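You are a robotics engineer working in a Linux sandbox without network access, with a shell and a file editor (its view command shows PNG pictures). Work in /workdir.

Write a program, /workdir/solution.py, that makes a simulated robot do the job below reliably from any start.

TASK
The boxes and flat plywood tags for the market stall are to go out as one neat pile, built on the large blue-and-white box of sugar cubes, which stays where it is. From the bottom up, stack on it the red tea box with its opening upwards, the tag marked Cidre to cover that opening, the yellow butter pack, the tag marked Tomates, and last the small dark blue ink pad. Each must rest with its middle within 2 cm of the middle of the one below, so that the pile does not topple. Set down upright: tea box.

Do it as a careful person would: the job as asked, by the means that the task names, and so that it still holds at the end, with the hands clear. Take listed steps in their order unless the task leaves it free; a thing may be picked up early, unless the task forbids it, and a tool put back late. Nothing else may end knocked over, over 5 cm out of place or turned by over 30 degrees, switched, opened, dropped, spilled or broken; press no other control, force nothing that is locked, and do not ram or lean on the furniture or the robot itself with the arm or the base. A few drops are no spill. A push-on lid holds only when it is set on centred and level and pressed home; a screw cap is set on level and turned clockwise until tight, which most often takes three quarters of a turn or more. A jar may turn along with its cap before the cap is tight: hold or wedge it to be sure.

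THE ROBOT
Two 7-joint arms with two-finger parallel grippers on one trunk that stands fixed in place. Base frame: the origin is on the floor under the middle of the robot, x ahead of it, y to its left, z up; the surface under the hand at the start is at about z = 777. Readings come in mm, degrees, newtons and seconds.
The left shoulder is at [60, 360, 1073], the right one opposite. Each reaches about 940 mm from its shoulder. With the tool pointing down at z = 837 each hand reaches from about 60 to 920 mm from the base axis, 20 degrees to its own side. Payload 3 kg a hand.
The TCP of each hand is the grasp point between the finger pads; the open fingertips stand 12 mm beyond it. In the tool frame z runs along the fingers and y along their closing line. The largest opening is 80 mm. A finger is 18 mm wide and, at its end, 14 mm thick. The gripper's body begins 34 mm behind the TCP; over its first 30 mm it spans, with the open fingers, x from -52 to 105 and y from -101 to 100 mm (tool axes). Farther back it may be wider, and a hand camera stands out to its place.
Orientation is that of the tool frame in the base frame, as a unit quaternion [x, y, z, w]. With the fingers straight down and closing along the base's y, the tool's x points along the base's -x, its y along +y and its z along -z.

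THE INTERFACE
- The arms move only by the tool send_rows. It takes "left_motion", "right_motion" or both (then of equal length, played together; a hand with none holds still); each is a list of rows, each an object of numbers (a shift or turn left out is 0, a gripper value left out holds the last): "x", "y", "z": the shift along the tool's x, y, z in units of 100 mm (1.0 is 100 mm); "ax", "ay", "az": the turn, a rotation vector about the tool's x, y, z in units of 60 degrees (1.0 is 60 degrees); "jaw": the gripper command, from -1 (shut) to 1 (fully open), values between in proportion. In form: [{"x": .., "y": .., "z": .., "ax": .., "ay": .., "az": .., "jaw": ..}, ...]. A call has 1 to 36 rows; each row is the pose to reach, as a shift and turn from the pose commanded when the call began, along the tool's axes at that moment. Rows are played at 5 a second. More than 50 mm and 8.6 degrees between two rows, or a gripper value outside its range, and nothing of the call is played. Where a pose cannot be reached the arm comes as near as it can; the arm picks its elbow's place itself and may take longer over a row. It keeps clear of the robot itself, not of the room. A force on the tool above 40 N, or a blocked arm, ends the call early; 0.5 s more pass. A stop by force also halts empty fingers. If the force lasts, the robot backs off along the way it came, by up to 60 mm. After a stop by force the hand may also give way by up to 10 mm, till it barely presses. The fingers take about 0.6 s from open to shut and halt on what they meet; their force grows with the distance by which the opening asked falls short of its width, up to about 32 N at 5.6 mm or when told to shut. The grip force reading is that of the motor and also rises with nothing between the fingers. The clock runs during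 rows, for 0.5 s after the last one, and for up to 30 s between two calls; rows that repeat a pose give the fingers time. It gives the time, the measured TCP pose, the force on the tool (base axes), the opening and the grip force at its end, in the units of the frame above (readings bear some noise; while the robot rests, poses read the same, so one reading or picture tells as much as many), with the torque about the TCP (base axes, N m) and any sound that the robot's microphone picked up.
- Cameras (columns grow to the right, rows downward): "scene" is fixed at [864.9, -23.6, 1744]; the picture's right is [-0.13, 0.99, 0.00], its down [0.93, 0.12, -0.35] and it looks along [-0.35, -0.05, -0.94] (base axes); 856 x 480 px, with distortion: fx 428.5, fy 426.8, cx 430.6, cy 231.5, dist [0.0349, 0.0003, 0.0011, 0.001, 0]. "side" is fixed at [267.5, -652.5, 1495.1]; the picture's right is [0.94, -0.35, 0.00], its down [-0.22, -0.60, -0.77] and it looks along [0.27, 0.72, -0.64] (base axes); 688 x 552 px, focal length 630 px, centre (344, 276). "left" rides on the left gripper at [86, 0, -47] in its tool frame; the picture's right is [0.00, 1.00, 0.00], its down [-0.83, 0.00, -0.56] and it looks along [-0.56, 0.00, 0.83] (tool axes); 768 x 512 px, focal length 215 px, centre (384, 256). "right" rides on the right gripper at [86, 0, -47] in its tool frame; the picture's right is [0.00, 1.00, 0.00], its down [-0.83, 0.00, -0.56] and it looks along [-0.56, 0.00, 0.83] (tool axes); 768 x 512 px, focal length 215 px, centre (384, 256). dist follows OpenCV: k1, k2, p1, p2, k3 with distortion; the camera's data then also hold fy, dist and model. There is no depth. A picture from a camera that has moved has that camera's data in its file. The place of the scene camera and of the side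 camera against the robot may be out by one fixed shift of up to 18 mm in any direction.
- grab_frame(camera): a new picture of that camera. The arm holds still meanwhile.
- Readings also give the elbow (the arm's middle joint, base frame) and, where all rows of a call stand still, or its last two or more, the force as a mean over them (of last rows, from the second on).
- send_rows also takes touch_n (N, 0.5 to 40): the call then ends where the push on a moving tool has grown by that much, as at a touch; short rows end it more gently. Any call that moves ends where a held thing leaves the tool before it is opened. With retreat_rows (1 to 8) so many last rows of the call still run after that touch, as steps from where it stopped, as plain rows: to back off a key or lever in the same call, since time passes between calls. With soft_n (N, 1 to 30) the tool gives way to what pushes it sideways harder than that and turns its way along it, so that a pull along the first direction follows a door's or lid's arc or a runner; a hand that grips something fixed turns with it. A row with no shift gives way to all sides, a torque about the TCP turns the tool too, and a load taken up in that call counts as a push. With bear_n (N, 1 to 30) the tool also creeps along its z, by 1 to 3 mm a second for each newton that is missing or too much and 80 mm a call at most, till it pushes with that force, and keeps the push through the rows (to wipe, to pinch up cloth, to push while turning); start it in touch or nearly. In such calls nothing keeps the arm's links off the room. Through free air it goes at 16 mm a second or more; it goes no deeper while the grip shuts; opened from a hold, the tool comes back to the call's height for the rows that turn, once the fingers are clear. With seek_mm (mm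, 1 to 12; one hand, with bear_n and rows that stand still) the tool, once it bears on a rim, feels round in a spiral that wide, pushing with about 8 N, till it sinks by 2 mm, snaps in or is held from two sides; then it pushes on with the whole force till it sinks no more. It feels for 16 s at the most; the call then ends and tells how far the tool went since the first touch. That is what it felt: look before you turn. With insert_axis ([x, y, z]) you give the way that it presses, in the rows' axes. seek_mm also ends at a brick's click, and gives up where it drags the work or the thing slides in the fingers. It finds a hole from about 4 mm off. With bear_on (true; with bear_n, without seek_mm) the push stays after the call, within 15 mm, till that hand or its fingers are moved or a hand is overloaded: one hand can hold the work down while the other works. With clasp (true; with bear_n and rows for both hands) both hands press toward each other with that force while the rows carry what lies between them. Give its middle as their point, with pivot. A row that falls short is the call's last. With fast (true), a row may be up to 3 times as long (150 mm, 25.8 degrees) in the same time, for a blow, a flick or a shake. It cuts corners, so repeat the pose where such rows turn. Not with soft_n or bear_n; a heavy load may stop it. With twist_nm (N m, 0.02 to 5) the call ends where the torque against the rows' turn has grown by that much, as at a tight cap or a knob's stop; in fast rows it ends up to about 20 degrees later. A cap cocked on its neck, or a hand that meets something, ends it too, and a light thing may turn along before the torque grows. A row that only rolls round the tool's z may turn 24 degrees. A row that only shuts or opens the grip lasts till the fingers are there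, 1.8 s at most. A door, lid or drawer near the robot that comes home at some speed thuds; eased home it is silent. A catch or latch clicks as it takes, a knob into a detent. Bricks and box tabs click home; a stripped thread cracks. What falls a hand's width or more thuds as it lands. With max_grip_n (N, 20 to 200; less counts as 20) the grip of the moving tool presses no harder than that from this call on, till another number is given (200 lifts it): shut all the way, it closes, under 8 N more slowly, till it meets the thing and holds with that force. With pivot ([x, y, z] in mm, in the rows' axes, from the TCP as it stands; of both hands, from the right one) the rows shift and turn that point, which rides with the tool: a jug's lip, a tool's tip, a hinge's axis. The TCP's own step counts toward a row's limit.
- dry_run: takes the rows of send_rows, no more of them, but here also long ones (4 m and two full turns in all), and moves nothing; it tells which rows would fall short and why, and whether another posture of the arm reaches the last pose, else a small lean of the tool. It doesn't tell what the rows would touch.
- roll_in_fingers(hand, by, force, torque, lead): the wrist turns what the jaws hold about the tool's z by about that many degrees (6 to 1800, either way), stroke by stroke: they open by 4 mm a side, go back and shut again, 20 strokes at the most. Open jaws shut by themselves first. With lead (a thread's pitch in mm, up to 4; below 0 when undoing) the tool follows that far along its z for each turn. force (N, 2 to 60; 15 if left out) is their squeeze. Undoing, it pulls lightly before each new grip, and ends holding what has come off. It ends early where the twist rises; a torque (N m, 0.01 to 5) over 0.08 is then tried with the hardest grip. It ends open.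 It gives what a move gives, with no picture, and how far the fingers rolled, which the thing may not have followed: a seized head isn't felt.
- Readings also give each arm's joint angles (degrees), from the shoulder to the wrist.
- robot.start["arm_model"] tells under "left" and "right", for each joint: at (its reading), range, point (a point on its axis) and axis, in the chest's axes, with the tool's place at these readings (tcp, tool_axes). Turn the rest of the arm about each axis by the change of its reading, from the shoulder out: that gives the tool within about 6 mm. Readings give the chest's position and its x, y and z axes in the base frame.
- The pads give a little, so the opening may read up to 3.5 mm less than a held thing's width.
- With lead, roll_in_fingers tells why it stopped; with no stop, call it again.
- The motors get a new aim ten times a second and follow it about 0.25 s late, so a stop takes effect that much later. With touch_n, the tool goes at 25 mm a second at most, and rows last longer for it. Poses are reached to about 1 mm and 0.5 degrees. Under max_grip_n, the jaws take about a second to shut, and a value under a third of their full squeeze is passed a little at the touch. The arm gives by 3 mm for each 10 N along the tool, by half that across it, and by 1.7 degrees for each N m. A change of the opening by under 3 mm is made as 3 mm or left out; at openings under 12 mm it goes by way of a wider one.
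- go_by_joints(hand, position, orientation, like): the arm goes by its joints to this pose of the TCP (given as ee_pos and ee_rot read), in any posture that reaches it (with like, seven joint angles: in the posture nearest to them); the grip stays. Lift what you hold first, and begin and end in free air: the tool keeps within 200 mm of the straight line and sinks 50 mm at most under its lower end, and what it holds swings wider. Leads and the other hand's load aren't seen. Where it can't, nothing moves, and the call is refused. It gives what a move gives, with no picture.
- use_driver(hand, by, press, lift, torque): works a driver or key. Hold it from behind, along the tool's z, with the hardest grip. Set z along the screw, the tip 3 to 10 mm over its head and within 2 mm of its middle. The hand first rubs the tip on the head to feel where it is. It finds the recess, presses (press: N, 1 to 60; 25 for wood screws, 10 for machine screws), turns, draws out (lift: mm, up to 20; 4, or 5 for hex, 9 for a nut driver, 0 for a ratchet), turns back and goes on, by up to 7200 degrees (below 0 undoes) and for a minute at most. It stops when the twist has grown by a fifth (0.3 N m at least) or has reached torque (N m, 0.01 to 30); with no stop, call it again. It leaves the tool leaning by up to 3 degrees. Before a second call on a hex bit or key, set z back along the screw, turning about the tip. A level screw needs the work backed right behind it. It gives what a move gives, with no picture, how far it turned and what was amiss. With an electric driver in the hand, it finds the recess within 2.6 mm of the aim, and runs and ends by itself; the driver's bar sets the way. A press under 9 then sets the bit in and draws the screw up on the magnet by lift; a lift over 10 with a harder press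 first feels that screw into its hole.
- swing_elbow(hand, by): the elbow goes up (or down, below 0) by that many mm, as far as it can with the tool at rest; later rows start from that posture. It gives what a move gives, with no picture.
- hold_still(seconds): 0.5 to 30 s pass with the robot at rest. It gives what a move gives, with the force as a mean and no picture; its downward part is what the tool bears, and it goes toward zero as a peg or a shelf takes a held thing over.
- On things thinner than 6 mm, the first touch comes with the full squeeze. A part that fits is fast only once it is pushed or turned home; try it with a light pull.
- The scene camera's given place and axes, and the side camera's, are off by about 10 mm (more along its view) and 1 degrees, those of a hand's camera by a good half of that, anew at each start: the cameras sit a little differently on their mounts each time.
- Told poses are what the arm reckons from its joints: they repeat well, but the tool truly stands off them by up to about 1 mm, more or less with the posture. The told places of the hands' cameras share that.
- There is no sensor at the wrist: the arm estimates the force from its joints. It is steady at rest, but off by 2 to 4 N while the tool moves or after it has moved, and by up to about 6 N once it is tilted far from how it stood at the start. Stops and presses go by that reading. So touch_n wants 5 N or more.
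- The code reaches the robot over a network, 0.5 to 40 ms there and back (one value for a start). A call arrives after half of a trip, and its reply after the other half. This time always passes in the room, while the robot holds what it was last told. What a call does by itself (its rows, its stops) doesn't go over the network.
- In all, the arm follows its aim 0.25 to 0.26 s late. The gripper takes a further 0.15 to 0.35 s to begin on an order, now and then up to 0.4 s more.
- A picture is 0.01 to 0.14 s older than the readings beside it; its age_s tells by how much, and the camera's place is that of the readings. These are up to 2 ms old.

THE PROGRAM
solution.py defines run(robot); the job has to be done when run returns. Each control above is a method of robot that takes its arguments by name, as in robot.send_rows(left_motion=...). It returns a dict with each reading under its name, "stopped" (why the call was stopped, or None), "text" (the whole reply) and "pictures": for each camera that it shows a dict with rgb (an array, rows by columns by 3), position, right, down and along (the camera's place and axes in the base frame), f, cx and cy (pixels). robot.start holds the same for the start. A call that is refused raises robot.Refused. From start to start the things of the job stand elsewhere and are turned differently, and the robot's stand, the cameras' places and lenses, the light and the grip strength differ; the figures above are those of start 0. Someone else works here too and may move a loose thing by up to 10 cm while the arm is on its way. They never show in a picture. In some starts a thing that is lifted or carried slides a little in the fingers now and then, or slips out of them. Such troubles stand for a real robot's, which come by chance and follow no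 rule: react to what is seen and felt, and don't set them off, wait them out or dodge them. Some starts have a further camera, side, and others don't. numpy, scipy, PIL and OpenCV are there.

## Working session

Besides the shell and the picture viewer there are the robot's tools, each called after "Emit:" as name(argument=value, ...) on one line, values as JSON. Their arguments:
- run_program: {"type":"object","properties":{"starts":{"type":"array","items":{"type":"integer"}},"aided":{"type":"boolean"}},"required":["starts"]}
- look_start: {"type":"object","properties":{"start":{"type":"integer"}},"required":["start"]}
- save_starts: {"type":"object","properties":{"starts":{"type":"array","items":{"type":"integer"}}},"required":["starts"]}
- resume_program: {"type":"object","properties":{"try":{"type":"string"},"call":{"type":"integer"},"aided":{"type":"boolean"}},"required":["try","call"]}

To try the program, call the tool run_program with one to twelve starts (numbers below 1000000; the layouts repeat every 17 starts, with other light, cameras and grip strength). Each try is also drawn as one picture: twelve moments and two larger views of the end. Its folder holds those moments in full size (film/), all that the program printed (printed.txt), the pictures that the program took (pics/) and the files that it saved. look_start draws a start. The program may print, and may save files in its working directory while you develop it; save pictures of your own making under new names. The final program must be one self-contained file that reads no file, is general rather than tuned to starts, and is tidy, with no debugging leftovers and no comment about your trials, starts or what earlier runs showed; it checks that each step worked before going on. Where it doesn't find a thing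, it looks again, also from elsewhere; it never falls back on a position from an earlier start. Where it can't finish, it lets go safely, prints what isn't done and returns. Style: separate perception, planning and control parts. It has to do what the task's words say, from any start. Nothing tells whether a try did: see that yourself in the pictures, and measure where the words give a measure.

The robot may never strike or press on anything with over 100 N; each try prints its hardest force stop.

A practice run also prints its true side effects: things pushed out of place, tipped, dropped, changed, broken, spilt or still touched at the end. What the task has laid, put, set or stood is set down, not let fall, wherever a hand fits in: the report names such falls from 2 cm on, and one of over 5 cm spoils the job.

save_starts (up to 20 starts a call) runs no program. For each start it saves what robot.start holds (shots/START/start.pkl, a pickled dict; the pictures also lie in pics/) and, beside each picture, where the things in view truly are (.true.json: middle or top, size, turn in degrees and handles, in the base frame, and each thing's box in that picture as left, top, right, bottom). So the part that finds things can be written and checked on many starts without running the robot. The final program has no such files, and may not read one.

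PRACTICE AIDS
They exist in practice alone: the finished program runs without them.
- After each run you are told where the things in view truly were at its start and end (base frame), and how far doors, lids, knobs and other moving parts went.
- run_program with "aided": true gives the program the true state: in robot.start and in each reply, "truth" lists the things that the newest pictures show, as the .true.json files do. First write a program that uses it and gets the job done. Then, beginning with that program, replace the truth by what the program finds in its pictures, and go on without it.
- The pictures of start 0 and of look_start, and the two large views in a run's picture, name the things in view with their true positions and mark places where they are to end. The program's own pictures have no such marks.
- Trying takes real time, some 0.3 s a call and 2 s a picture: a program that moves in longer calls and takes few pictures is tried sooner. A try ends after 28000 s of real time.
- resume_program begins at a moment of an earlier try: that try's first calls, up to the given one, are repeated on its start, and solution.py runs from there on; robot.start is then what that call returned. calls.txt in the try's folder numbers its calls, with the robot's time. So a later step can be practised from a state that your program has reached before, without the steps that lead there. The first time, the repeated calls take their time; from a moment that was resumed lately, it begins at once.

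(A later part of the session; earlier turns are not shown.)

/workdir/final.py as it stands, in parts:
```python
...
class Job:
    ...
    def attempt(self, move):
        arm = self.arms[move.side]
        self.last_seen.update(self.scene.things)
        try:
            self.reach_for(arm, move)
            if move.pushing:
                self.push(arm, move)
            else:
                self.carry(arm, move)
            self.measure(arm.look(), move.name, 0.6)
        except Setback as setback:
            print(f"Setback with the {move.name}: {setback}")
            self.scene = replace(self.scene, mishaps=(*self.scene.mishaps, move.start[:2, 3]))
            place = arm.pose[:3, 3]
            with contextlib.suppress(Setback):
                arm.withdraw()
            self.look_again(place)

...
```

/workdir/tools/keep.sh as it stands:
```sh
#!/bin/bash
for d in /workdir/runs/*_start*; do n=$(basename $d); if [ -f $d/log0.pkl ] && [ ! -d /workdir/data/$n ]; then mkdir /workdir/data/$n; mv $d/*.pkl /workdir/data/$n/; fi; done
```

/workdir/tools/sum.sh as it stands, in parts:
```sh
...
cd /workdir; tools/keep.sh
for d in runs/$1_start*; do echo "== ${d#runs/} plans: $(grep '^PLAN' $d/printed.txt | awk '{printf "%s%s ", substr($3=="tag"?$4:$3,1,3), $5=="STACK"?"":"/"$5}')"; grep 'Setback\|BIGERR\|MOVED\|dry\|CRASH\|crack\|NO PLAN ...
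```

Emit:
run_program(starts=[97,98,99,100,101,102,103,104,105,107], aided=true)

```text
start 97: the program ran to its end; ended at 1249 s after 951 calls; force stops 3, the hardest at 57 N; side effects: shelf tea box tipped; shelf tea box was dropped, not set down; tea box was let fall 12 cm into its place; picture: runs/016_start97/film.png
truly, at the start (base frame, mm): tea box middle [574.0, 822.0, 827.0], turned 6.0 degrees; sugar box middle [537.0, 370.0, 815.0], turned -7.0 degrees; plywood crate tag middle [271.0, 221.0, 789.0], turned 6.0 degrees; butter pack middle [574.0, 233.0, 808.0], turned 6.0 degrees; plywood crate tag middle [334.0, 493.0, 789.0], turned 6.0 degrees; ink pad middle [246.0, 299.0, 795.0], turned 6.0 degrees; clothes peg jaw middle [370.0, 631.0, 793.0], turned to -0.0 degrees (shut 0.0, open 17.0); clothes peg middle [361.0, 633.0, 793.0], turned 81.0 degrees; clothes peg jaw middle [308.0, 639.0, 793.0], turned to -0.0 degrees (shut 0.0, open 17.0); brown door handle middle [872.0, 52.0, 1060.0], turned to -0.0 degrees (shut 0.0, open 35.0); clothes peg middle [311.0, 648.0, 793.0], turned -15.0 degrees; clothes peg jaw middle [262.0, 679.0, 793.0], turned to -0.0 degrees (shut 0.0, open 17.0); date stamp middle [660.0, 500.0, 824.0], turned 6.0 degrees; clothes peg middle [258.0, 687.0, 793.0], turned 36.0 degrees; clothes peg jaw middle [317.0, 725.0, 793.0], turned to -0.0 degrees (shut 0.0, open 17.0); clothes peg middle [315.0, 734.0, 793.0], turned 15.0 degrees
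truly, at the end (base frame, mm): tea box middle [563.0, 490.0, 821.0], turned -14.0 degrees; sugar box middle [537.0, 371.0, 815.0], turned -7.0 degrees; plywood crate tag middle [392.0, 233.0, 789.0], turned 5.0 degrees; butter pack middle [673.0, 208.0, 808.0], turned 5.0 degrees; plywood crate tag middle [334.0, 493.0, 789.0], turned 6.0 degrees; ink pad middle [521.0, 198.0, 795.0], turned 5.0 degrees; clothes peg middle [258.0, 687.0, 793.0], turned 36.0 degrees; clothes peg jaw middle [262.0, 679.0, 793.0], turned to -0.0 degrees (shut 0.0, open 17.0); clothes peg middle [311.0, 648.0, 793.0], turned -15.0 degrees; clothes peg jaw middle [308.0, 639.0, 793.0], turned to -0.0 degrees (shut 0.0, open 17.0); clothes peg middle [315.0, 734.0, 793.0], turned 15.0 degrees; clothes peg jaw middle [317.0, 725.0, 793.0], turned to -0.0 degrees (shut 0.0, open 17.0); clothes peg middle [361.0, 633.0, 793.0], turned 81.0 degrees; clothes peg jaw middle [370.0, 631.0, 793.0], turned to -0.0 degrees (shut 0.0, open 17.0)
truly, parts that move: clothes peg jaw turns from 0 (shut) to 17 (open) degrees: -0 at the start, -0 to -0 on the way, -0 at the end; clothes peg jaw turns from 0 (shut) to 17 (open) degrees: -0 at the start, -0 to -0 on the way, -0 at the end; brown door handle turns from 0 (shut) to 35 (open) degrees: -0 at the start, -0 to -0 on the way, -0 at the end; clothes peg jaw turns from 0 (shut) to 17 (open) degrees: -0 at the start, -0 to -0 on the way, -0 at the end; clothes peg jaw turns from 0 (shut) to 17 (open) degrees: -0 at the start, -0 to -0 on the way, -0 at the end; clothes peg jaw turns from 0 (shut) to 17 (open) degrees: -0 at the start, -0 to -0 on the way, -0 at the end

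start 98: the program ran to its end; ended at 1056 s after 881 calls; force stops 19, the hardest at 186 N; side effects: cold butter block was dropped, not set down; picture: runs/016_start98/film.png
truly, at the start (base frame, mm): tea box middle [692.0, 658.0, 813.0], turned -1.0 degrees; sugar box middle [665.0, 521.0, 801.0], turned 173.0 degrees; plywood crate tag middle [370.0, 371.0, 775.0], turned -1.0 degrees; butter pack middle [655.0, 194.0, 794.0], turned -1.0 degrees; plywood crate tag middle [449.0, 451.0, 775.0], turned -1.0 degrees; ink pad middle [294.0, 158.0, 781.0], turned -1.0 degrees; clothes peg jaw middle [439.0, 577.0, 779.0], turned to -0.0 degrees (shut 0.0, open 17.0); clothes peg middle [443.0, 585.0, 779.0], turned -21.0 degrees; clothes peg middle [490.0, 566.0, 779.0], turned 74.0 degrees; clothes peg jaw middle [499.0, 563.0, 779.0], turned to -0.0 degrees (shut 0.0, open 17.0); clothes peg jaw middle [398.0, 623.0, 779.0], turned to -0.0 degrees (shut 0.0, open 17.0); clothes peg middle [394.0, 631.0, 779.0], turned 29.0 degrees; clothes peg jaw middle [458.0, 661.0, 779.0], turned to -0.0 degrees (shut 0.0, open 17.0); clothes peg middle [457.0, 670.0, 779.0], turned 9.0 degrees; date stamp middle [772.0, 399.0, 810.0], turned -1.0 degrees
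truly, at the end (base frame, mm): tea box middle [666.0, 520.0, 867.0], turned -8.0 degrees; sugar box middle [665.0, 521.0, 801.0], turned 173.0 degrees; plywood crate tag middle [665.0, 522.0, 907.0], turned -7.0 degrees; butter pack middle [660.0, 419.0, 794.0], turned -5.0 degrees; plywood crate tag middle [449.0, 451.0, 775.0], turned -1.0 degrees; ink pad middle [294.0, 158.0, 781.0], turned -1.0 degrees; clothes peg middle [394.0, 631.0, 779.0], turned 29.0 degrees; clothes peg jaw middle [398.0, 623.0, 779.0], turned to -0.0 degrees (shut 0.0, open 17.0); clothes peg middle [457.0, 670.0, 779.0], turned 9.0 degrees; clothes peg middle [443.0, 585.0, 779.0], turned -21.0 degrees; clothes peg jaw middle [439.0, 577.0, 779.0], turned to -0.0 degrees (shut 0.0, open 17.0); clothes peg jaw middle [458.0, 661.0, 779.0], turned to -0.0 degrees (shut 0.0, open 17.0); clothes peg middle [490.0, 566.0, 779.0], turned 74.0 degrees
truly, parts that move: clothes peg jaw turns from 0 (shut) to 17 (open) degrees: -0 at the start, -0 to -0 on the way, -0 at the end; clothes peg jaw turns from 0 (shut) to 17 (open) degrees: -0 at the start, -0 to -0 on the way, -0 at the end; clothes peg jaw turns from 0 (shut) to 17 (open) degrees: -0 at the start, -0 to -0 on the way, -0 at the end; clothes peg jaw turns from 0 (shut) to 17 (open) degrees: -0 at the start, -0 to -0 on the way, -0 at the end; sink light switch turns from 0 (shut) to 50 (open) degrees: -0 at the start, -0 to -0 on the way, -0 at the end; brown door handle turns from 0 (shut) to 35 (open) degrees: -0 at the start, -0 to -0 on the way, -0 at the end; clothes peg jaw turns from 0 (shut) to 17 (open) degrees: -0 at the start, -0 to -0 on the way, -0 at the end

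start 99: the program ran to its end; ended at 471 s after 366 calls; force stops 0; side effects: shelf tea box tipped; shelf tea box was dropped, not set down; tea box was let fall 10 cm into its place; picture: runs/016_start99/film.png
truly, at the start (base frame, mm): tea box middle [844.0, 120.0, 824.0], turned -38.0 degrees; sugar box middle [694.0, -169.0, 812.0], turned 150.0 degrees; plywood crate tag middle [463.0, -112.0, 787.0], turned -38.0 degrees; butter pack middle [705.0, -322.0, 805.0], turned -38.0 degrees; plywood crate tag middle [578.0, 20.0, 787.0], turned -38.0 degrees; ink pad middle [548.0, -276.0, 792.0], turned -38.0 degrees; clothes peg jaw middle [692.0, 175.0, 790.0], turned to -0.0 degrees (shut 0.0, open 17.0); clothes peg middle [727.0, 134.0, 790.0], turned 37.0 degrees; clothes peg jaw middle [732.0, 127.0, 790.0], turned to -0.0 degrees (shut 0.0, open 17.0); clothes peg middle [700.0, 179.0, 790.0], turned -58.0 degrees; clothes peg jaw middle [687.0, 235.0, 790.0], turned to -0.0 degrees (shut 0.0, open 17.0); clothes peg middle [689.0, 244.0, 790.0], turned -8.0 degrees; clothes peg jaw middle [757.0, 230.0, 790.0], turned to -0.0 degrees (shut 0.0, open 17.0); clothes peg middle [762.0, 238.0, 790.0], turned -28.0 degrees; sink light switch middle [813.0, -451.0, 1127.0], turned to -0.0 degrees (shut 0.0, open 50.0); brown door handle middle [689.0, -646.0, 1057.0], turned to -0.0 degrees (shut 0.0, open 35.0)
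truly, at the end (base frame, mm): tea box middle [771.0, -91.0, 818.0], turned -28.0 degrees; sugar box middle [694.0, -169.0, 812.0], turned 150.0 degrees; plywood crate tag middle [463.0, -112.0, 787.0], turned -38.0 degrees; butter pack middle [705.0, -322.0, 805.0], turned -38.0 degrees; plywood crate tag middle [578.0, 20.0, 787.0], turned -38.0 degrees; ink pad middle [548.0, -276.0, 792.0], turned -38.0 degrees; brown door handle middle [689.0, -646.0, 1057.0], turned to -0.0 degrees (shut 0.0, open 35.0); brown door middle [498.0, -889.0, 1019.0], turned to 0.0 degrees (shut 0.0, open 92.0)
truly, parts that move: clothes peg jaw turns from 0 (shut) to 17 (open) degrees: -0 at the start, -0 to -0 on the way, -0 at the end; clothes peg jaw turns from 0 (shut) to 17 (open) degrees: -0 at the start, -0 to -0 on the way, -0 at the end; clothes peg jaw turns from 0 (shut) to 17 (open) degrees: -0 at the start, -0 to -0 on the way, -0 at the end; clothes peg jaw turns from 0 (shut) to 17 (open) degrees: -0 at the start, -0 to -0 on the way, -0 at the end; sink light switch turns from 0 (shut) to 50 (open) degrees: -0 at the start, -0 to -0 on the way, -0 at the end; brown door handle turns from 0 (shut) to 35 (open) degrees: -0 at the start, -0 to -0 on the way, -0 at the end; clothes peg jaw turns from 0 (shut) to 17 (open) degrees: -0 at the start, -0 to -0 on the way, -0 at the end; brown door turns from 0 (shut) to 92 (open) degrees: 0 at the start, 0 to 0 on the way, 0 at the end

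start 100: the program ran to its end; ended at 215 s after 159 calls; force stops 0; side effects: none; picture: runs/016_start100/film.png
truly, at the start (base frame, mm): tea box middle [681.0, 688.0, 816.0], turned -3.0 degrees; sugar box middle [577.0, 537.0, 804.0], turned 94.0 degrees; plywood crate tag middle [418.0, 276.0, 778.0], turned -3.0 degrees; butter pack middle [514.0, 392.0, 797.0], turned -3.0 degrees; plywood crate tag middle [328.0, 531.0, 778.0], turned -3.0 degrees; ink pad middle [480.0, 106.0, 784.0], turned -3.0 degrees; clothes peg middle [368.0, 818.0, 782.0], turned 27.0 degrees; clothes peg jaw middle [372.0, 810.0, 782.0], turned to -0.0 degrees (shut 0.0, open 17.0); clothes peg jaw middle [411.0, 763.0, 782.0], turned to -0.0 degrees (shut 0.0, open 17.0); clothes peg middle [415.0, 771.0, 782.0], turned -23.0 degrees; clothes peg jaw middle [432.0, 847.0, 782.0], turned to -0.0 degrees (shut 0.0, open 17.0); clothes peg middle [432.0, 856.0, 782.0], turned 7.0 degrees; clothes peg middle [463.0, 751.0, 782.0], turned 72.0 degrees; clothes peg jaw middle [471.0, 747.0, 782.0], turned to -0.0 degrees (shut 0.0, open 17.0); sink light switch middle [863.0, 134.0, 1118.0], turned to -0.0 degrees (shut 0.0, open 50.0); brown door handle middle [874.0, -97.0, 1048.0], turned to -0.0 degrees (shut 0.0, open 35.0)
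truly, at the end (base frame, mm): tea box middle [577.0, 538.0, 870.0], turned 94.0 degrees; sugar box middle [577.0, 537.0, 804.0], turned 94.0 degrees; plywood crate tag middle [487.0, 508.0, 778.0], turned 94.0 degrees; butter pack middle [514.0, 392.0, 797.0], turned -3.0 degrees; plywood crate tag middle [328.0, 531.0, 778.0], turned -3.0 degrees; ink pad middle [480.0, 106.0, 784.0], turned -3.0 degrees; clothes peg jaw middle [372.0, 810.0, 782.0], turned to -0.0 degrees (shut 0.0, open 17.0); clothes peg middle [368.0, 818.0, 782.0], turned 27.0 degrees; clothes peg jaw middle [411.0, 763.0, 782.0], turned to -0.0 degrees (shut 0.0, open 17.0); clothes peg middle [415.0, 771.0, 782.0], turned -23.0 degrees
truly, parts that move: clothes peg jaw turns from 0 (shut) to 17 (open) degrees: -0 at the start, -0 to -0 on the way, -0 at the end; clothes peg jaw turns from 0 (shut) to 17 (open) degrees: -0 at the start, -0 to -0 on the way, -0 at the end; clothes peg jaw turns from 0 (shut) to 17 (open) degrees: -0 at the start, -0 to -0 on the way, -0 at the end; clothes peg jaw turns from 0 (shut) to 17 (open) degrees: -0 at the start, -0 to -0 on the way, -0 at the end; sink light switch turns from 0 (shut) to 50 (open) degrees: -0 at the start, -0 to -0 on the way, -0 at the end; brown door handle turns from 0 (shut) to 35 (open) degrees: -0 at the start, -0 to -0 on the way, -0 at the end

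start 101: the program ran to its end; ended at 604 s after 456 calls; force stops 0; side effects: cold butter block tipped; picture: runs/016_start101/film.png
truly, at the start (base frame, mm): tea box middle [926.0, 107.0, 808.0], turned -38.0 degrees; sugar box middle [818.0, -22.0, 796.0], turned -132.0 degrees; plywood crate tag middle [593.0, 98.0, 770.0], turned -38.0 degrees; butter pack middle [640.0, -329.0, 789.0], turned -38.0 degrees; plywood crate tag middle [453.0, 48.0, 770.0], turned -38.0 degrees; ink pad middle [510.0, -247.0, 776.0], turned -38.0 degrees; clothes peg jaw middle [776.0, 306.0, 774.0], turned to -0.0 degrees (shut 0.0, open 17.0); clothes peg middle [785.0, 310.0, 774.0], turned -58.0 degrees; clothes peg middle [812.0, 266.0, 774.0], turned 37.0 degrees; clothes peg jaw middle [817.0, 258.0, 774.0], turned to -0.0 degrees (shut 0.0, open 17.0); clothes peg jaw middle [771.0, 367.0, 774.0], turned to -0.0 degrees (shut 0.0, open 17.0); clothes peg middle [773.0, 376.0, 774.0], turned -8.0 degrees; clothes peg jaw middle [842.0, 362.0, 774.0], turned to -0.0 degrees (shut 0.0, open 17.0); clothes peg middle [847.0, 370.0, 774.0], turned -28.0 degrees; ashtray middle [776.0, -412.0, 813.0], turned -38.0 degrees
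truly, at the end (base frame, mm): tea box middle [821.0, -22.0, 862.0], turned 48.0 degrees; sugar box middle [818.0, -22.0, 796.0], turned -132.0 degrees; plywood crate tag middle [820.0, -22.0, 902.0], turned 48.0 degrees; butter pack middle [820.0, -23.0, 953.0], turned -96.0 degrees; plywood crate tag middle [819.0, -24.0, 1005.0], turned -129.0 degrees; ink pad middle [820.0, -24.0, 1013.0], turned 50.0 degrees; sink light switch middle [783.0, -469.0, 1110.0], turned to -0.0 degrees (shut 0.0, open 50.0); brown door handle middle [660.0, -664.0, 1040.0], turned to -0.0 degrees (shut 0.0, open 35.0)
truly, parts that move: clothes peg jaw turns from 0 (shut) to 17 (open) degrees: -0 at the start, -0 to -0 on the way, -0 at the end; clothes peg jaw turns from 0 (shut) to 17 (open) degrees: -0 at the start, -0 to -0 on the way, -0 at the end; clothes peg jaw turns from 0 (shut) to 17 (open) degrees: -0 at the start, -0 to -0 on the way, -0 at the end; clothes peg jaw turns from 0 (shut) to 17 (open) degrees: -0 at the start, -0 to -0 on the way, -0 at the end; brown door handle turns from 0 (shut) to 35 (open) degrees: -0 at the start, -0 to -0 on the way, -0 at the end; clothes peg jaw turns from 0 (shut) to 17 (open) degrees: -0 at the start, -0 to -0 on the way, -0 at the end; sink light switch turns from 0 (shut) to 50 (open) degrees: -0 at the start, -0 to -0 on the way, -0 at the end

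start 102: the program ran to its end; ended at 469 s after 413 calls; force stops 0; side effects: cold butter block tipped; ink pad tipped; ink pad was dropped, not set down; cold butter block was dropped, not set down; crate tag was dropped, not set down; picture: runs/016_start102/film.png
truly, at the start (base frame, mm): tea box middle [855.0, 28.0, 816.0], turned -49.0 degrees; sugar box middle [702.0, -85.0, 804.0], turned -50.0 degrees; plywood crate tag middle [413.0, -27.0, 778.0], turned -49.0 degrees; butter pack middle [741.0, -286.0, 797.0], turned -49.0 degrees; plywood crate tag middle [629.0, 158.0, 778.0], turned -49.0 degrees; ink pad middle [399.0, -109.0, 784.0], turned -49.0 degrees; sink light switch middle [738.0, -528.0, 1118.0], turned to -0.0 degrees (shut 0.0, open 50.0); clothes peg jaw middle [737.0, 171.0, 782.0], turned to -0.0 degrees (shut 0.0, open 17.0); clothes peg jaw middle [742.0, 232.0, 782.0], turned to -0.0 degrees (shut 0.0, open 17.0); clothes peg middle [746.0, 173.0, 782.0], turned -69.0 degrees; clothes peg middle [746.0, 240.0, 782.0], turned -19.0 degrees; clothes peg middle [763.0, 125.0, 782.0], turned 26.0 degrees; clothes peg jaw middle [767.0, 117.0, 782.0], turned to -0.0 degrees (shut 0.0, open 17.0); ashtray middle [741.0, -471.0, 821.0], turned -49.0 degrees
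truly, at the end (base frame, mm): tea box middle [700.0, -89.0, 870.0], turned -52.0 degrees; sugar box middle [699.0, -89.0, 804.0], turned -51.0 degrees; plywood crate tag middle [698.0, -87.0, 910.0], turned -51.0 degrees; butter pack middle [698.0, -88.0, 931.0], turned -52.0 degrees; plywood crate tag middle [698.0, -86.0, 953.0], turned 128.0 degrees; ink pad middle [468.0, -295.0, 784.0], turned -131.0 degrees; sink light switch middle [738.0, -528.0, 1118.0], turned to -0.0 degrees (shut 0.0, open 50.0); brown door handle middle [580.0, -697.0, 1048.0], turned to -0.0 degrees (shut 0.0, open 35.0)
truly, parts that move: sink light switch turns from 0 (shut) to 50 (open) degrees: -0 at the start, -0 to -0 on the way, -0 at the end; clothes peg jaw turns from 0 (shut) to 17 (open) degrees: -0 at the start, -0 to -0 on the way, -0 at the end; clothes peg jaw turns from 0 (shut) to 17 (open) degrees: -0 at the start, -0 to -0 on the way, -0 at the end; clothes peg jaw turns from 0 (shut) to 17 (open) degrees: -0 at the start, -0 to -0 on the way, -0 at the end; brown door handle turns from 0 (shut) to 35 (open) degrees: -0 at the start, -0 to -0 on the way, -0 at the end; clothes peg jaw turns from 0 (shut) to 17 (open) degrees: -0 at the start, -0 to -0 on the way, -0 at the end; clothes peg jaw turns from 0 (shut) to 17 (open) degrees: -0 at the start, -0 to -0 on the way, -0 at the end

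start 103: the program ran to its end; ended at 321 s after 284 calls; force stops 0; side effects: none; picture: runs/016_start103/film.png
truly, at the start (base frame, mm): tea box middle [769.0, 572.0, 810.0], turned -5.0 degrees; sugar box middle [334.0, 493.0, 798.0], turned -98.0 degrees; plywood crate tag middle [369.0, 183.0, 772.0], turned -5.0 degrees; butter pack middle [754.0, 365.0, 791.0], turned -5.0 degrees; plywood crate tag middle [574.0, 647.0, 772.0], turned -5.0 degrees; ink pad middle [390.0, 100.0, 778.0], turned -5.0 degrees; clothes peg jaw middle [447.0, 709.0, 776.0], turned to -0.0 degrees (shut 0.0, open 17.0); clothes peg middle [452.0, 717.0, 776.0], turned -25.0 degrees; clothes peg middle [499.0, 694.0, 776.0], turned 70.0 degrees; clothes peg jaw middle [507.0, 690.0, 776.0], turned to -0.0 degrees (shut 0.0, open 17.0); clothes peg jaw middle [410.0, 757.0, 776.0], turned to -0.0 degrees (shut 0.0, open 17.0); clothes peg middle [406.0, 766.0, 776.0], turned 25.0 degrees; clothes peg jaw middle [471.0, 792.0, 776.0], turned to -0.0 degrees (shut 0.0, open 17.0); clothes peg middle [471.0, 801.0, 776.0], turned 5.0 degrees; sink light switch middle [879.0, 59.0, 1112.0], turned to -0.0 degrees (shut 0.0, open 50.0); brown door handle middle [884.0, -172.0, 1043.0], turned to -0.0 degrees (shut 0.0, open 35.0)
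truly, at the end (base frame, mm): tea box middle [333.0, 493.0, 864.0], turned -98.0 degrees; sugar box middle [334.0, 493.0, 798.0], turned -98.0 degrees; plywood crate tag middle [291.0, 330.0, 772.0], turned -105.0 degrees; butter pack middle [754.0, 365.0, 791.0], turned -5.0 degrees; plywood crate tag middle [574.0, 647.0, 772.0], turned -5.0 degrees; ink pad middle [431.0, 96.0, 778.0], turned -5.0 degrees
truly, parts that move: clothes peg jaw turns from 0 (shut) to 17 (open) degrees: -0 at the start, -0 to -0 on the way, -0 at the end; clothes peg jaw turns from 0 (shut) to 17 (open) degrees: -0 at the start, -0 to -0 on the way, -0 at the end; clothes peg jaw turns from 0 (shut) to 17 (open) degrees: -0 at the start, -0 to -0 on the way, -0 at the end; clothes peg jaw turns from 0 (shut) to 17 (open) degrees: -0 at the start, -0 to -0 on the way, -0 at the end; sink light switch turns from 0 (shut) to 50 (open) degrees: -0 at the start, -0 to -0 on the way, -0 at the end; brown door handle turns from 0 (shut) to 35 (open) degrees: -0 at the start, -0 to -0 on the way, -0 at the end; clothes peg jaw turns from 0 (shut) to 17 (open) degrees: -0 at the start, -0 to -0 on the way, -0 at the end; brown door turns from 0 (shut) to 92 (open) degrees: 0 at the start, 0 to 0 on the way, 0 at the end

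start 104: the program ran to its end; ended at 415 s after 378 calls; force stops 0; side effects: shelf tea box tipped; shelf tea box was dropped, not set down; tea box was let fall 8 cm into its place; picture: runs/016_start104/film.png
truly, at the start (base frame, mm): tea box middle [731.0, 3.0, 808.0], turned -44.0 degrees; sugar box middle [679.0, -147.0, 796.0], turned 124.0 degrees; plywood crate tag middle [448.0, -133.0, 770.0], turned -44.0 degrees; butter pack middle [486.0, -284.0, 789.0], turned -44.0 degrees; plywood crate tag middle [647.0, 138.0, 770.0], turned -44.0 degrees; ink pad middle [356.0, -162.0, 776.0], turned -44.0 degrees; clothes peg jaw middle [730.0, 197.0, 774.0], turned to -0.0 degrees (shut 0.0, open 17.0); clothes peg middle [761.0, 153.0, 774.0], turned 31.0 degrees; clothes peg jaw middle [765.0, 145.0, 774.0], turned to -0.0 degrees (shut 0.0, open 17.0); clothes peg middle [738.0, 200.0, 774.0], turned -64.0 degrees; clothes peg jaw middle [731.0, 258.0, 774.0], turned to -0.0 degrees (shut 0.0, open 17.0); clothes peg middle [734.0, 266.0, 774.0], turned -14.0 degrees; clothes peg jaw middle [801.0, 246.0, 774.0], turned to -0.0 degrees (shut 0.0, open 17.0); clothes peg middle [806.0, 253.0, 774.0], turned -34.0 degrees; brown door handle middle [650.0, -685.0, 1041.0], turned to -0.0 degrees (shut 0.0, open 35.0); ashtray middle [792.0, -446.0, 813.0], turned -44.0 degrees
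truly, at the end (base frame, mm): tea box middle [751.0, -24.0, 802.0], turned -51.0 degrees; sugar box middle [679.0, -147.0, 796.0], turned 124.0 degrees; plywood crate tag middle [448.0, -133.0, 770.0], turned -44.0 degrees; butter pack middle [486.0, -284.0, 789.0], turned -44.0 degrees; plywood crate tag middle [647.0, 138.0, 770.0], turned -44.0 degrees; ink pad middle [356.0, -162.0, 776.0], turned -44.0 degrees; brown door middle [436.0, -907.0, 1002.0], turned to 0.0 degrees (shut 0.0, open 92.0); brown door handle middle [650.0, -685.0, 1041.0], turned to -0.0 degrees (shut 0.0, open 35.0)
truly, parts that move: clothes peg jaw turns from 0 (shut) to 17 (open) degrees: -0 at the start, -0 to -0 on the way, -0 at the end; clothes peg jaw turns from 0 (shut) to 17 (open) degrees: -0 at the start, -0 to -0 on the way, -0 at the end; clothes peg jaw turns from 0 (shut) to 17 (open) degrees: -0 at the start, -0 to -0 on the way, -0 at the end; clothes peg jaw turns from 0 (shut) to 17 (open) degrees: -0 at the start, -0 to -0 on the way, -0 at the end; brown door handle turns from 0 (shut) to 35 (open) degrees: -0 at the start, -0 to -0 on the way, -0 at the end; clothes peg jaw turns from 0 (shut) to 17 (open) degrees: -0 at the start, -0 to -0 on the way, -0 at the end; brown door turns from 0 (shut) to 92 (open) degrees: 0 at the start, 0 to 0 on the way, 0 at the end

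start 105: the program ran to its end; ended at 574 s after 489 calls; force stops 0; side effects: shelf tea box tipped; shelf tea box was dropped, not set down; tea box was let fall 7 cm into its place; picture: runs/016_start105/film.png
truly, at the start (base frame, mm): tea box middle [801.0, -101.0, 810.0], turned -47.0 degrees; sugar box middle [499.0, -184.0, 798.0], turned 68.0 degrees; plywood crate tag middle [437.0, -42.0, 772.0], turned -47.0 degrees; butter pack middle [636.0, -398.0, 791.0], turned -47.0 degrees; plywood crate tag middle [583.0, -23.0, 772.0], turned -47.0 degrees; ink pad middle [382.0, -298.0, 778.0], turned -47.0 degrees; sink light switch middle [718.0, -587.0, 1112.0], turned to -0.0 degrees (shut 0.0, open 50.0); ashtray middle [720.0, -530.0, 815.0], turned -47.0 degrees; date stamp middle [775.0, -334.0, 807.0], turned -47.0 degrees; brown door handle middle [567.0, -761.0, 1043.0], turned to -0.0 degrees (shut 0.0, open 35.0)
truly, at the end (base frame, mm): tea box middle [667.0, -225.0, 802.0], turned 50.0 degrees; sugar box middle [499.0, -184.0, 798.0], turned 68.0 degrees; plywood crate tag middle [437.0, -42.0, 772.0], turned -47.0 degrees; butter pack middle [636.0, -398.0, 791.0], turned -47.0 degrees; plywood crate tag middle [583.0, -23.0, 772.0], turned -47.0 degrees; ink pad middle [419.0, -348.0, 778.0], turned -47.0 degrees; brown door middle [342.0, -973.0, 1004.0], turned to 0.0 degrees (shut 0.0, open 92.0); brown door handle middle [567.0, -761.0, 1043.0], turned to -0.0 degrees (shut 0.0, open 35.0)
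truly, parts that move: sink light switch turns from 0 (shut) to 50 (open) degrees: -0 at the start, -0 to -0 on the way, -0 at the end; brown door handle turns from 0 (shut) to 35 (open) degrees: -0 at the start, -0 to -0 on the way, -0 at the end; clothes peg jaw turns from 0 (shut) to 17 (open) degrees: -0 at the start, -0 to -0 on the way, -0 at the end; clothes peg jaw turns from 0 (shut) to 17 (open) degrees: -0 at the start, -0 to -0 on the way, -0 at the end; clothes peg jaw turns from 0 (shut) to 17 (open) degrees: -0 at the start, -0 to -0 on the way, -0 at the end; clothes peg jaw turns from 0 (shut) to 17 (open) degrees: -0 at the start, -0 to -0 on the way, -0 at the end; clothes peg jaw turns from 0 (shut) to 17 (open) degrees: -0 at the start, -0 to -0 on the way, -0 at the end; brown door turns from 0 (shut) to 92 (open) degrees: 0 at the start, 0 to 0 on the way, 0 at the end

start 107: the program ran to its end; ended at 425 s after 326 calls; force stops 1, the hardest at 40 N; side effects: ink pad tipped; picture: runs/016_start107/film.png
truly, at the start (base frame, mm): tea box middle [880.0, -11.0, 823.0], turned -46.0 degrees; sugar box middle [703.0, -43.0, 811.0], turned -15.0 degrees; plywood crate tag middle [464.0, -10.0, 786.0], turned -46.0 degrees; butter pack middle [473.0, -276.0, 804.0], turned -46.0 degrees; plywood crate tag middle [533.0, 32.0, 786.0], turned -46.0 degrees; ink pad middle [466.0, -130.0, 791.0], turned -46.0 degrees; clothes peg middle [735.0, 163.0, 789.0], turned 29.0 degrees; clothes peg jaw middle [739.0, 155.0, 789.0], turned to -0.0 degrees (shut 0.0, open 17.0); clothes peg jaw middle [706.0, 208.0, 789.0], turned to -0.0 degrees (shut 0.0, open 17.0); clothes peg middle [715.0, 211.0, 789.0], turned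 -66.0 degrees; clothes peg jaw middle [709.0, 269.0, 789.0], turned to -0.0 degrees (shut 0.0, open 17.0); clothes peg middle [713.0, 277.0, 789.0], turned -16.0 degrees; clothes peg jaw middle [779.0, 254.0, 789.0], turned to -0.0 degrees (shut 0.0, open 17.0); clothes peg middle [785.0, 261.0, 789.0], turned -36.0 degrees; brown door handle middle [583.0, -660.0, 1056.0], turned to -0.0 degrees (shut 0.0, open 35.0); date stamp middle [817.0, -154.0, 820.0], turned -46.0 degrees
truly, at the end (base frame, mm): tea box middle [705.0, -43.0, 877.0], turned -14.0 degrees; sugar box middle [703.0, -43.0, 811.0], turned -15.0 degrees; plywood crate tag middle [703.0, -43.0, 918.0], turned 166.0 degrees; butter pack middle [702.0, -42.0, 939.0], turned -14.0 degrees; plywood crate tag middle [702.0, -43.0, 960.0], turned 165.0 degrees; ink pad middle [695.0, -40.0, 969.0], turned 166.0 degrees; brown door handle middle [583.0, -660.0, 1056.0], turned to -0.0 degrees (shut 0.0, open 35.0)
truly, parts that move: clothes peg jaw turns from 0 (shut) to 17 (open) degrees: -0 at the start, -0 to -0 on the way, -0 at the end; clothes peg jaw turns from 0 (shut) to 17 (open) degrees: -0 at the start, -0 to -0 on the way, -0 at the end; clothes peg jaw turns from 0 (shut) to 17 (open) degrees: -0 at the start, -0 to -0 on the way, -0 at the end; clothes peg jaw turns from 0 (shut) to 17 (open) degrees: -0 at the start, -0 to -0 on the way, -0 at the end; brown door handle turns from 0 (shut) to 35 (open) degrees: -0 at the start, -0 to -0 on the way, -0 at the end; clothes peg jaw turns from 0 (shut) to 17 (open) degrees: -0 at the start, -0 to -0 on the way, -0 at the end
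```

```bash
cd /workdir && tools/keep.sh; for d in runs/016_start*; do echo "== ${d#runs/} plans: $(grep '^PLAN' $d/printed.txt | awk '{printf "%s%s ", substr($3=="tag"?$4:$3,1,3), $5=="STACK"?"":"/"substr($5,1,3)}')"; grep 'Setback\|CRASH\|crack\|Not stacked\|Stopping\|not found' $d/printed.txt | sed 's/; the commanded.*//; s/stopped in row [0-9]*//; s/Setback with the/SB/; s/(the readings.*//' | cut -c1-110 | uniq -c | head -12; done
```

```text
== 016_start100 plans: tea Cid 
      1 SB tag Cidre: INJECTED drop at [-58.  41. 129.]
      1 Stopping: no move is left that would bring the pile on.
      1 Not stacked: tag Cidre, butter pack, tag Tomates, ink pad.
== 016_start101 plans: tea/REM tea tea Cid Cid/PUS Cid but but Tom Tom/PUS Tom ink ink ink ink 
      1 SB tea box: the tea box does not show where it should be
      1 SB tea box: INJECTED drop at [-74.  43. 104.]
      1 SB tag Cidre: INJECTED drop at [-21.  92. 130.]
      1 SB tag Cidre: the tag Cidre does not show where it should be
      1 SB butter pack: INJECTED drop at [-101.  -21.  166.]
      1 SB tag Tomates: INJECTED drop at [-57. 103. 233.]
      1 SB ink pad: the ink pad does not show where it should be
      1 SB ink pad:  (right hand): the held thing left the tool
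      1 SB ink pad: the ink pad does not show where it should be
== 016_start102 plans: tea tea Cid Cid/PUS Cid but but Tom Tom ink ink/REM 
      1 SB tea box: INJECTED drop at [ -5. -65. 106.]
      1 SB tag Cidre: INJECTED drop at [ 69.  55. 130.]
      1 SB butter pack: INJECTED drop at [-56.  29. 164.]
      1 SB tag Tomates: INJECTED drop at [ 60. -25. 172.]
      1 SB ink pad: INJECTED drop at [ 45.  59. 187.]
      1 SB ink pad: the ink pad does not show where it should be
      1 Stopping: no move is left that would bring the pile on.
      1 Not stacked: ink pad.
== 016_start103 plans: ink/PUS tea tea tea tea Cid 
      1 SB tea box: INJECTED drop at [  28. -105.  102.]
      1 SB tea box: the tea box does not show where it should be
      1 SB tea box: the sugar box does not show where it should be
      1 SB tag Cidre: INJECTED drop at [-76. -18. 129.]
      1 Stopping: no move is left that would bring the pile on.
      1 Not stacked: tag Cidre, butter pack, tag Tomates, ink pad.
== 016_start104 plans: tea 
      1 SB tea box: INJECTED drop at [ 55. -74. 104.]
      1 Stopping: no move is left that would bring the pile on.
      1 The tea box was not found.
      1 Not stacked: tea box, tag Cidre, butter pack, tag Tomates, ink pad.
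== 016_start105 plans: ink/PUS tea 
      1 SB ink pad: the ink pad does not show where it should be
      1 SB tea box: INJECTED drop at [ 65. -89. 104.]
      1 Stopping: no move is left that would bring the pile on.
      1 The tea box was not found.
      1 Not stacked: tea box, tag Cidre, butter pack, tag Tomates, ink pad.
== 016_start107 plans: Cid/PUS tea Cid Cid Cid but Tom Tom ink ink 
      1 SB tag Cidre: INJECTED drop at [ 79.  -2. 130.]
      1 SB tag Cidre:  (right hand): the force on the tool passed its limit at 40 N 
      1 SB tag Tomates: INJECTED drop at [109. -18. 172.]
      1 SB ink pad: INJECTED drop at [ 99.  67. 185.]
== 016_start97 plans: Cid/PUS but/REM ink/REM tea tea/PUS tea/PUS tea/PUS tea/PUS tea/PUS tea/PUS tea/PUS tea/PUS tea/PUS tea/PUS tea/PUS tea/PUS tea/PUS tea/PUS tea/PUS tea/PUS tea/PUS tea/PUS tea/PUS tea/PUS tea/PUS tea/PUS tea/PUS tea/PUS tea/PUS tea/PUS tea/PUS tea/PUS tea/PUS tea/PUS tea/PUS tea/PUS tea/PUS tea/PUS tea/PUS tea/PUS 
      1 SB tea box: INJECTED drop at [  2. -58. 131.]
     28 SB tea box: the tea box does not show where it should be
      1 Not stacked: tea box, tag Cidre, butter pack, tag Tomates, ink pad.
== 016_start98 plans: tea tea Cid but but/PUS but/PUS but/PUS but/PUS but/PUS but/PUS but/PUS but/PUS but/PUS but/PUS but/PUS but/PUS but/PUS but/PUS but/PUS but/PUS but/PUS but/PUS but/PUS 
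      1 SB tea box: the sugar box does not show where it should be
      1 SB butter pack: INJECTED drop at [ -9. 101. 164.]
      1 SB butter pack: the hand met something on its way down
      1 SB butter pack:  (left hand): the force on the tool passed its limit at 134 N 
      1 SB butter pack: the hand met something on its way down
      1 SB butter pack:  (left hand): the force on the tool passed its limit at 142 N 
      1 SB butter pack: the hand met something on its way down
      1 SB butter pack:  (left hand): the force on the tool passed its limit at 160 N 
      1 SB butter pack:  (left hand): the force on the tool passed its limit at 133 N 
      1 SB butter pack: the hand met something on its way down
      1 SB butter pack:  (left hand): the force on the tool passed its limit at 172 N 
      1 SB butter pack:  (left hand): the force on the tool passed its limit at 186 N 
== 016_start99 plans: tea tea/PUS tea/PUS tea/PUS tea/PUS tea/PUS tea/PUS 
      1 SB tea box: INJECTED drop at [  4. -79. 103.]
      3 SB tea box: the tea box does not show where it should be
      1 Stopping: no move is left that would bring the pile on.
      1 Not stacked: tea box, tag Cidre, butter pack, tag Tomates, ink pad.
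```

```bash
cd /workdir && python3 - <<'E'
import glob,re,numpy as np
n=0
for f in sorted(glob.glob('runs/01[2345]_start*/printed.txt')):
    s=open(f).read(); n+=1
    m=re.findall(r'FIND #\d+ sugar box.* at \[\s*(\S+)\s+(\S+)\s+(\S+?)\]',s)[0]; S=np.array(list(map(float,m)))
    out=[]
    for blk in s.split('PLAN #')[1:]:
        h=blk.split('\n')[0]
        if 'PUSH' in h: continue
        rows=re.findall(r'#\d+ t=(\S+) . n=\d+ (\[.*?\]) F=.*g=(\S+) (.*)',blk)
        t0=None
        for i,(t,p,g,st) in enumerate(rows):
            p=np.array(eval(p))
            if float(g)>5 and (t0 is None or np.linalg.norm(p-p0)<3): t0,p0=float(t),p
            if 'left the tool' in st and t0 and float(g)<5:
                out.append('%s t%.1f h%.0f d%.0f'%(h.split()[2 if 'tag' in h else 1][:3],float(t)-t0,p[2]-p0[2],np.linalg.norm(p[:2]-S[:2]))); break
    if out: print(f[5:16],'; '.join(out))
print(n)
E
```

```text
012_start24 but t2.8 h149 d150; Tom t2.9 h126 d206
012_start51 tea t1.4 h44 d190; Tom t0.9 h28 d257; Tom t4.0 h196 d19; Tom t12.3 h-11 d196
012_start53 Cid t1.1 h28 d214; Tom t2.1 h68 d254
013_start58 ink t3.4 h201 d113; ink t2.3 h123 d180
013_start60 but t1.2 h43 d216; Tom t4.0 h197 d3
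013_start61 ink t1.3 h33 d254
013_start63 ink t2.5 h33 d235
013_start65 tea t1.5 h43 d329; tea t4.0 h91 d60; Cid t3.0 h154 d108; ink t2.6 h152 d177
014_start76 ink t1.5 h33 d329
014_start77 Cid t3.3 h154 d59; but t3.4 h134 d167; but t2.4 h126 d170
014_start78 Tom t4.0 h93 d260; Tom t2.3 h78 d237; tea t5.2 h118 d274; ink t1.2 h33 d253; ink t1.1 h32 d254; ink t1.2 h33 d247
014_start79 Cid t2.3 h127 d213; Cid t2.9 h154 d95; Tom t1.4 h28 d271
014_start83 ink t1.2 h33 d441
014_start85 tea t0.8 h28 d190
015_start89 tea t0.7 h23 d427
015_start92 Tom t2.3 h55 d262; Tom t3.6 h198 d74; Tom t8.3 h178 d1
015_start93 tea t0.8 h22 d217
015_start96 Cid t1.3 h28 d279
015_start97 Cid t6.6 h136 d8
45
```

```bash
cd /workdir && sed -n '/INJECTED/,$p' runs/016_start98/printed.txt | grep -v 'n=9 \|TRACK.* 5 sup\|CLUTTER' | cut -c1-185 | head -42
```

```text
Setback with the butter pack: INJECTED drop at [ -9. 101. 164.]
   #181 t=189.1 l n=2 [660.9, 419.3, 962.3] F=[-0.7, 0.2, -2.3] w=79.4 g=0.1  
   #182 t=190.4 l n=4 [661.0, 418.7, 1027.9] F=[-1.9, -1.0, -3.3] w=79.4 g=0.0  
   #184 t=191.3 l n=2 [631.1, 415.6, 1065.0] F=[-1.0, -1.3, -2.6] w=79.4 g=0.0  
  FIND #197 butter pack 5 views sup 0.91 ov 0.71 merit 1.41 at [661. 421. 794.] yaw 177 tilt 0 err [ 1.3  2.3 -0.5] 1.6 ttilt 0 [98. 59. 38.] 0.2s
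NO PLAN
   #199 t=206.7 l n=3 [631.7, 418.0, 1064.5] F=[0.2, -0.1, -1.8] w=79.4 g=0.1  
NO PLAN
PLAN #213 butter pack PUSH left cost 6.1 grip [-80.  -0.  -1.] [86.  0.] [86.  0.] by [-100.    6.    0.] 0 4.4s
   #214 t=228.3 l n=12 [740.3, 415.7, 857.4] F=[-2.5, 0.0, -0.4] w=0.0 g=0.0  
  TRACK #215 butter pack 1 sup 0.87 ov 0.73 merit 1.38 gap 1.7 1.6 at [660. 420. 794.] yaw 175 tilt 0 err [ 0.3  0.7 -0.5] -0.3 ttilt 0
   #216 t=229.1 l n=1 [739.5, 412.7, 841.9] F=[0.7, -0.3, -2.9] w=0.0 g=0.0  
   #217 t=230.8 l n=11 [739.5, 412.5, 823.0] F=[-1.1, -1.1, -0.6] w=0.0 g=0.0 stopped in row 6 (left hand): the force on the tool changed by as much 
Setback with the butter pack: the hand met something on its way down
   #218 t=232.1 l n=4 [739.1, 413.0, 888.0] F=[0.9, -0.5, -3.2] w=0.0 g=0.0  
   #220 t=234.9 l n=11 [710.6, 412.1, 1064.3] F=[-1.0, -1.0, -1.6] w=80.1 g=0.0  
NO PLAN
   #235 t=250.6 l n=5 [631.1, 417.7, 1063.9] F=[0.8, -1.0, -2.3] w=80.1 g=0.0  
NO PLAN
PLAN #249 butter pack PUSH left cost 6.7 grip [-153.  -36.    1.] [86. 24.] [86. 24.] by [-98. -19.   0.] 0 4.2s
   #250 t=271.3 l n=13 [807.8, 444.1, 941.6] F=[-1.8, -1.3, -1.4] w=0.0 g=0.7 stopped in row 12 (left hand): the force on the tool passed its limit  
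Setback with the butter pack: stopped in row 12 (left hand): the force on the tool passed its limit at 134 N (the readings are from after the stop); the commanded pose is now the measur
   #251 t=272.6 l n=4 [807.8, 443.1, 1007.5] F=[-1.9, -0.6, -1.7] w=0.0 g=0.1  
   #253 t=275.1 l n=10 [776.2, 440.4, 1065.6] F=[-0.9, 0.6, -0.9] w=80.1 g=0.0  
NO PLAN
   #268 t=290.9 l n=6 [631.3, 418.0, 1064.1] F=[0.1, 0.9, -1.8] w=80.1 g=0.0  
NO PLAN
PLAN #282 butter pack PUSH left cost 6.7 grip [-80.   0.  -1.] [86.  0.] [86.  0.] by [-100.    7.    0.] 0 4.4s
   #283 t=312.2 l n=12 [741.0, 416.6, 858.1] F=[-1.2, -1.5, -1.3] w=0.0 g=0.0  
  TRACK #284 butter pack 1 sup 0.89 ov 0.75 merit 1.42 gap 1.0 1.4 at [661. 420. 794.] yaw 175 tilt 0 err [ 0.5  1.4 -0.5] -0.2 ttilt 0
   #285 t=313.1 l n=1 [740.0, 413.6, 842.1] F=[-0.3, -1.4, -0.3] w=0.0 g=0.1  
   #286 t=315.0 l n=11 [739.9, 415.2, 822.3] F=[-3.2, -1.2, -0.1] w=0.0 g=0.1 stopped in row 7 (left hand): the force on the tool changed by as much 
Setback with the butter pack: the hand met something on its way down
   #287 t=316.3 l n=4 [739.8, 414.2, 886.7] F=[-0.3, -0.9, -2.1] w=0.0 g=0.1  
   #289 t=319.0 l n=11 [710.0, 410.4, 1064.2] F=[-0.8, 0.3, -2.7] w=80.1 g=0.1  
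NO PLAN
   #304 t=335.4 l n=5 [631.2, 418.3, 1064.6] F=[-0.9, 1.1, -0.7] w=80.1 g=0.0  
NO PLAN
PLAN #318 butter pack PUSH left cost 7.3 grip [-153.  -36.    1.] [86. 24.] [86. 24.] by [-98. -19.   0.] 0 3.9s
   #319 t=358.6 l n=13 [808.0, 442.5, 941.3] F=[-1.9, 0.7, -0.8] w=0.0 g=0.0 stopped in row 12 (left hand): the force on the tool passed its limit  
Setback with the butter pack: stopped in row 12 (left hand): the force on the tool passed its limit at 142 N (the readings are from after the stop); the commanded pose is now the measur
   #320 t=359.9 l n=4 [807.7, 443.8, 1005.4] F=[-3.0, -0.5, -3.0] w=0.0 g=0.0  
```

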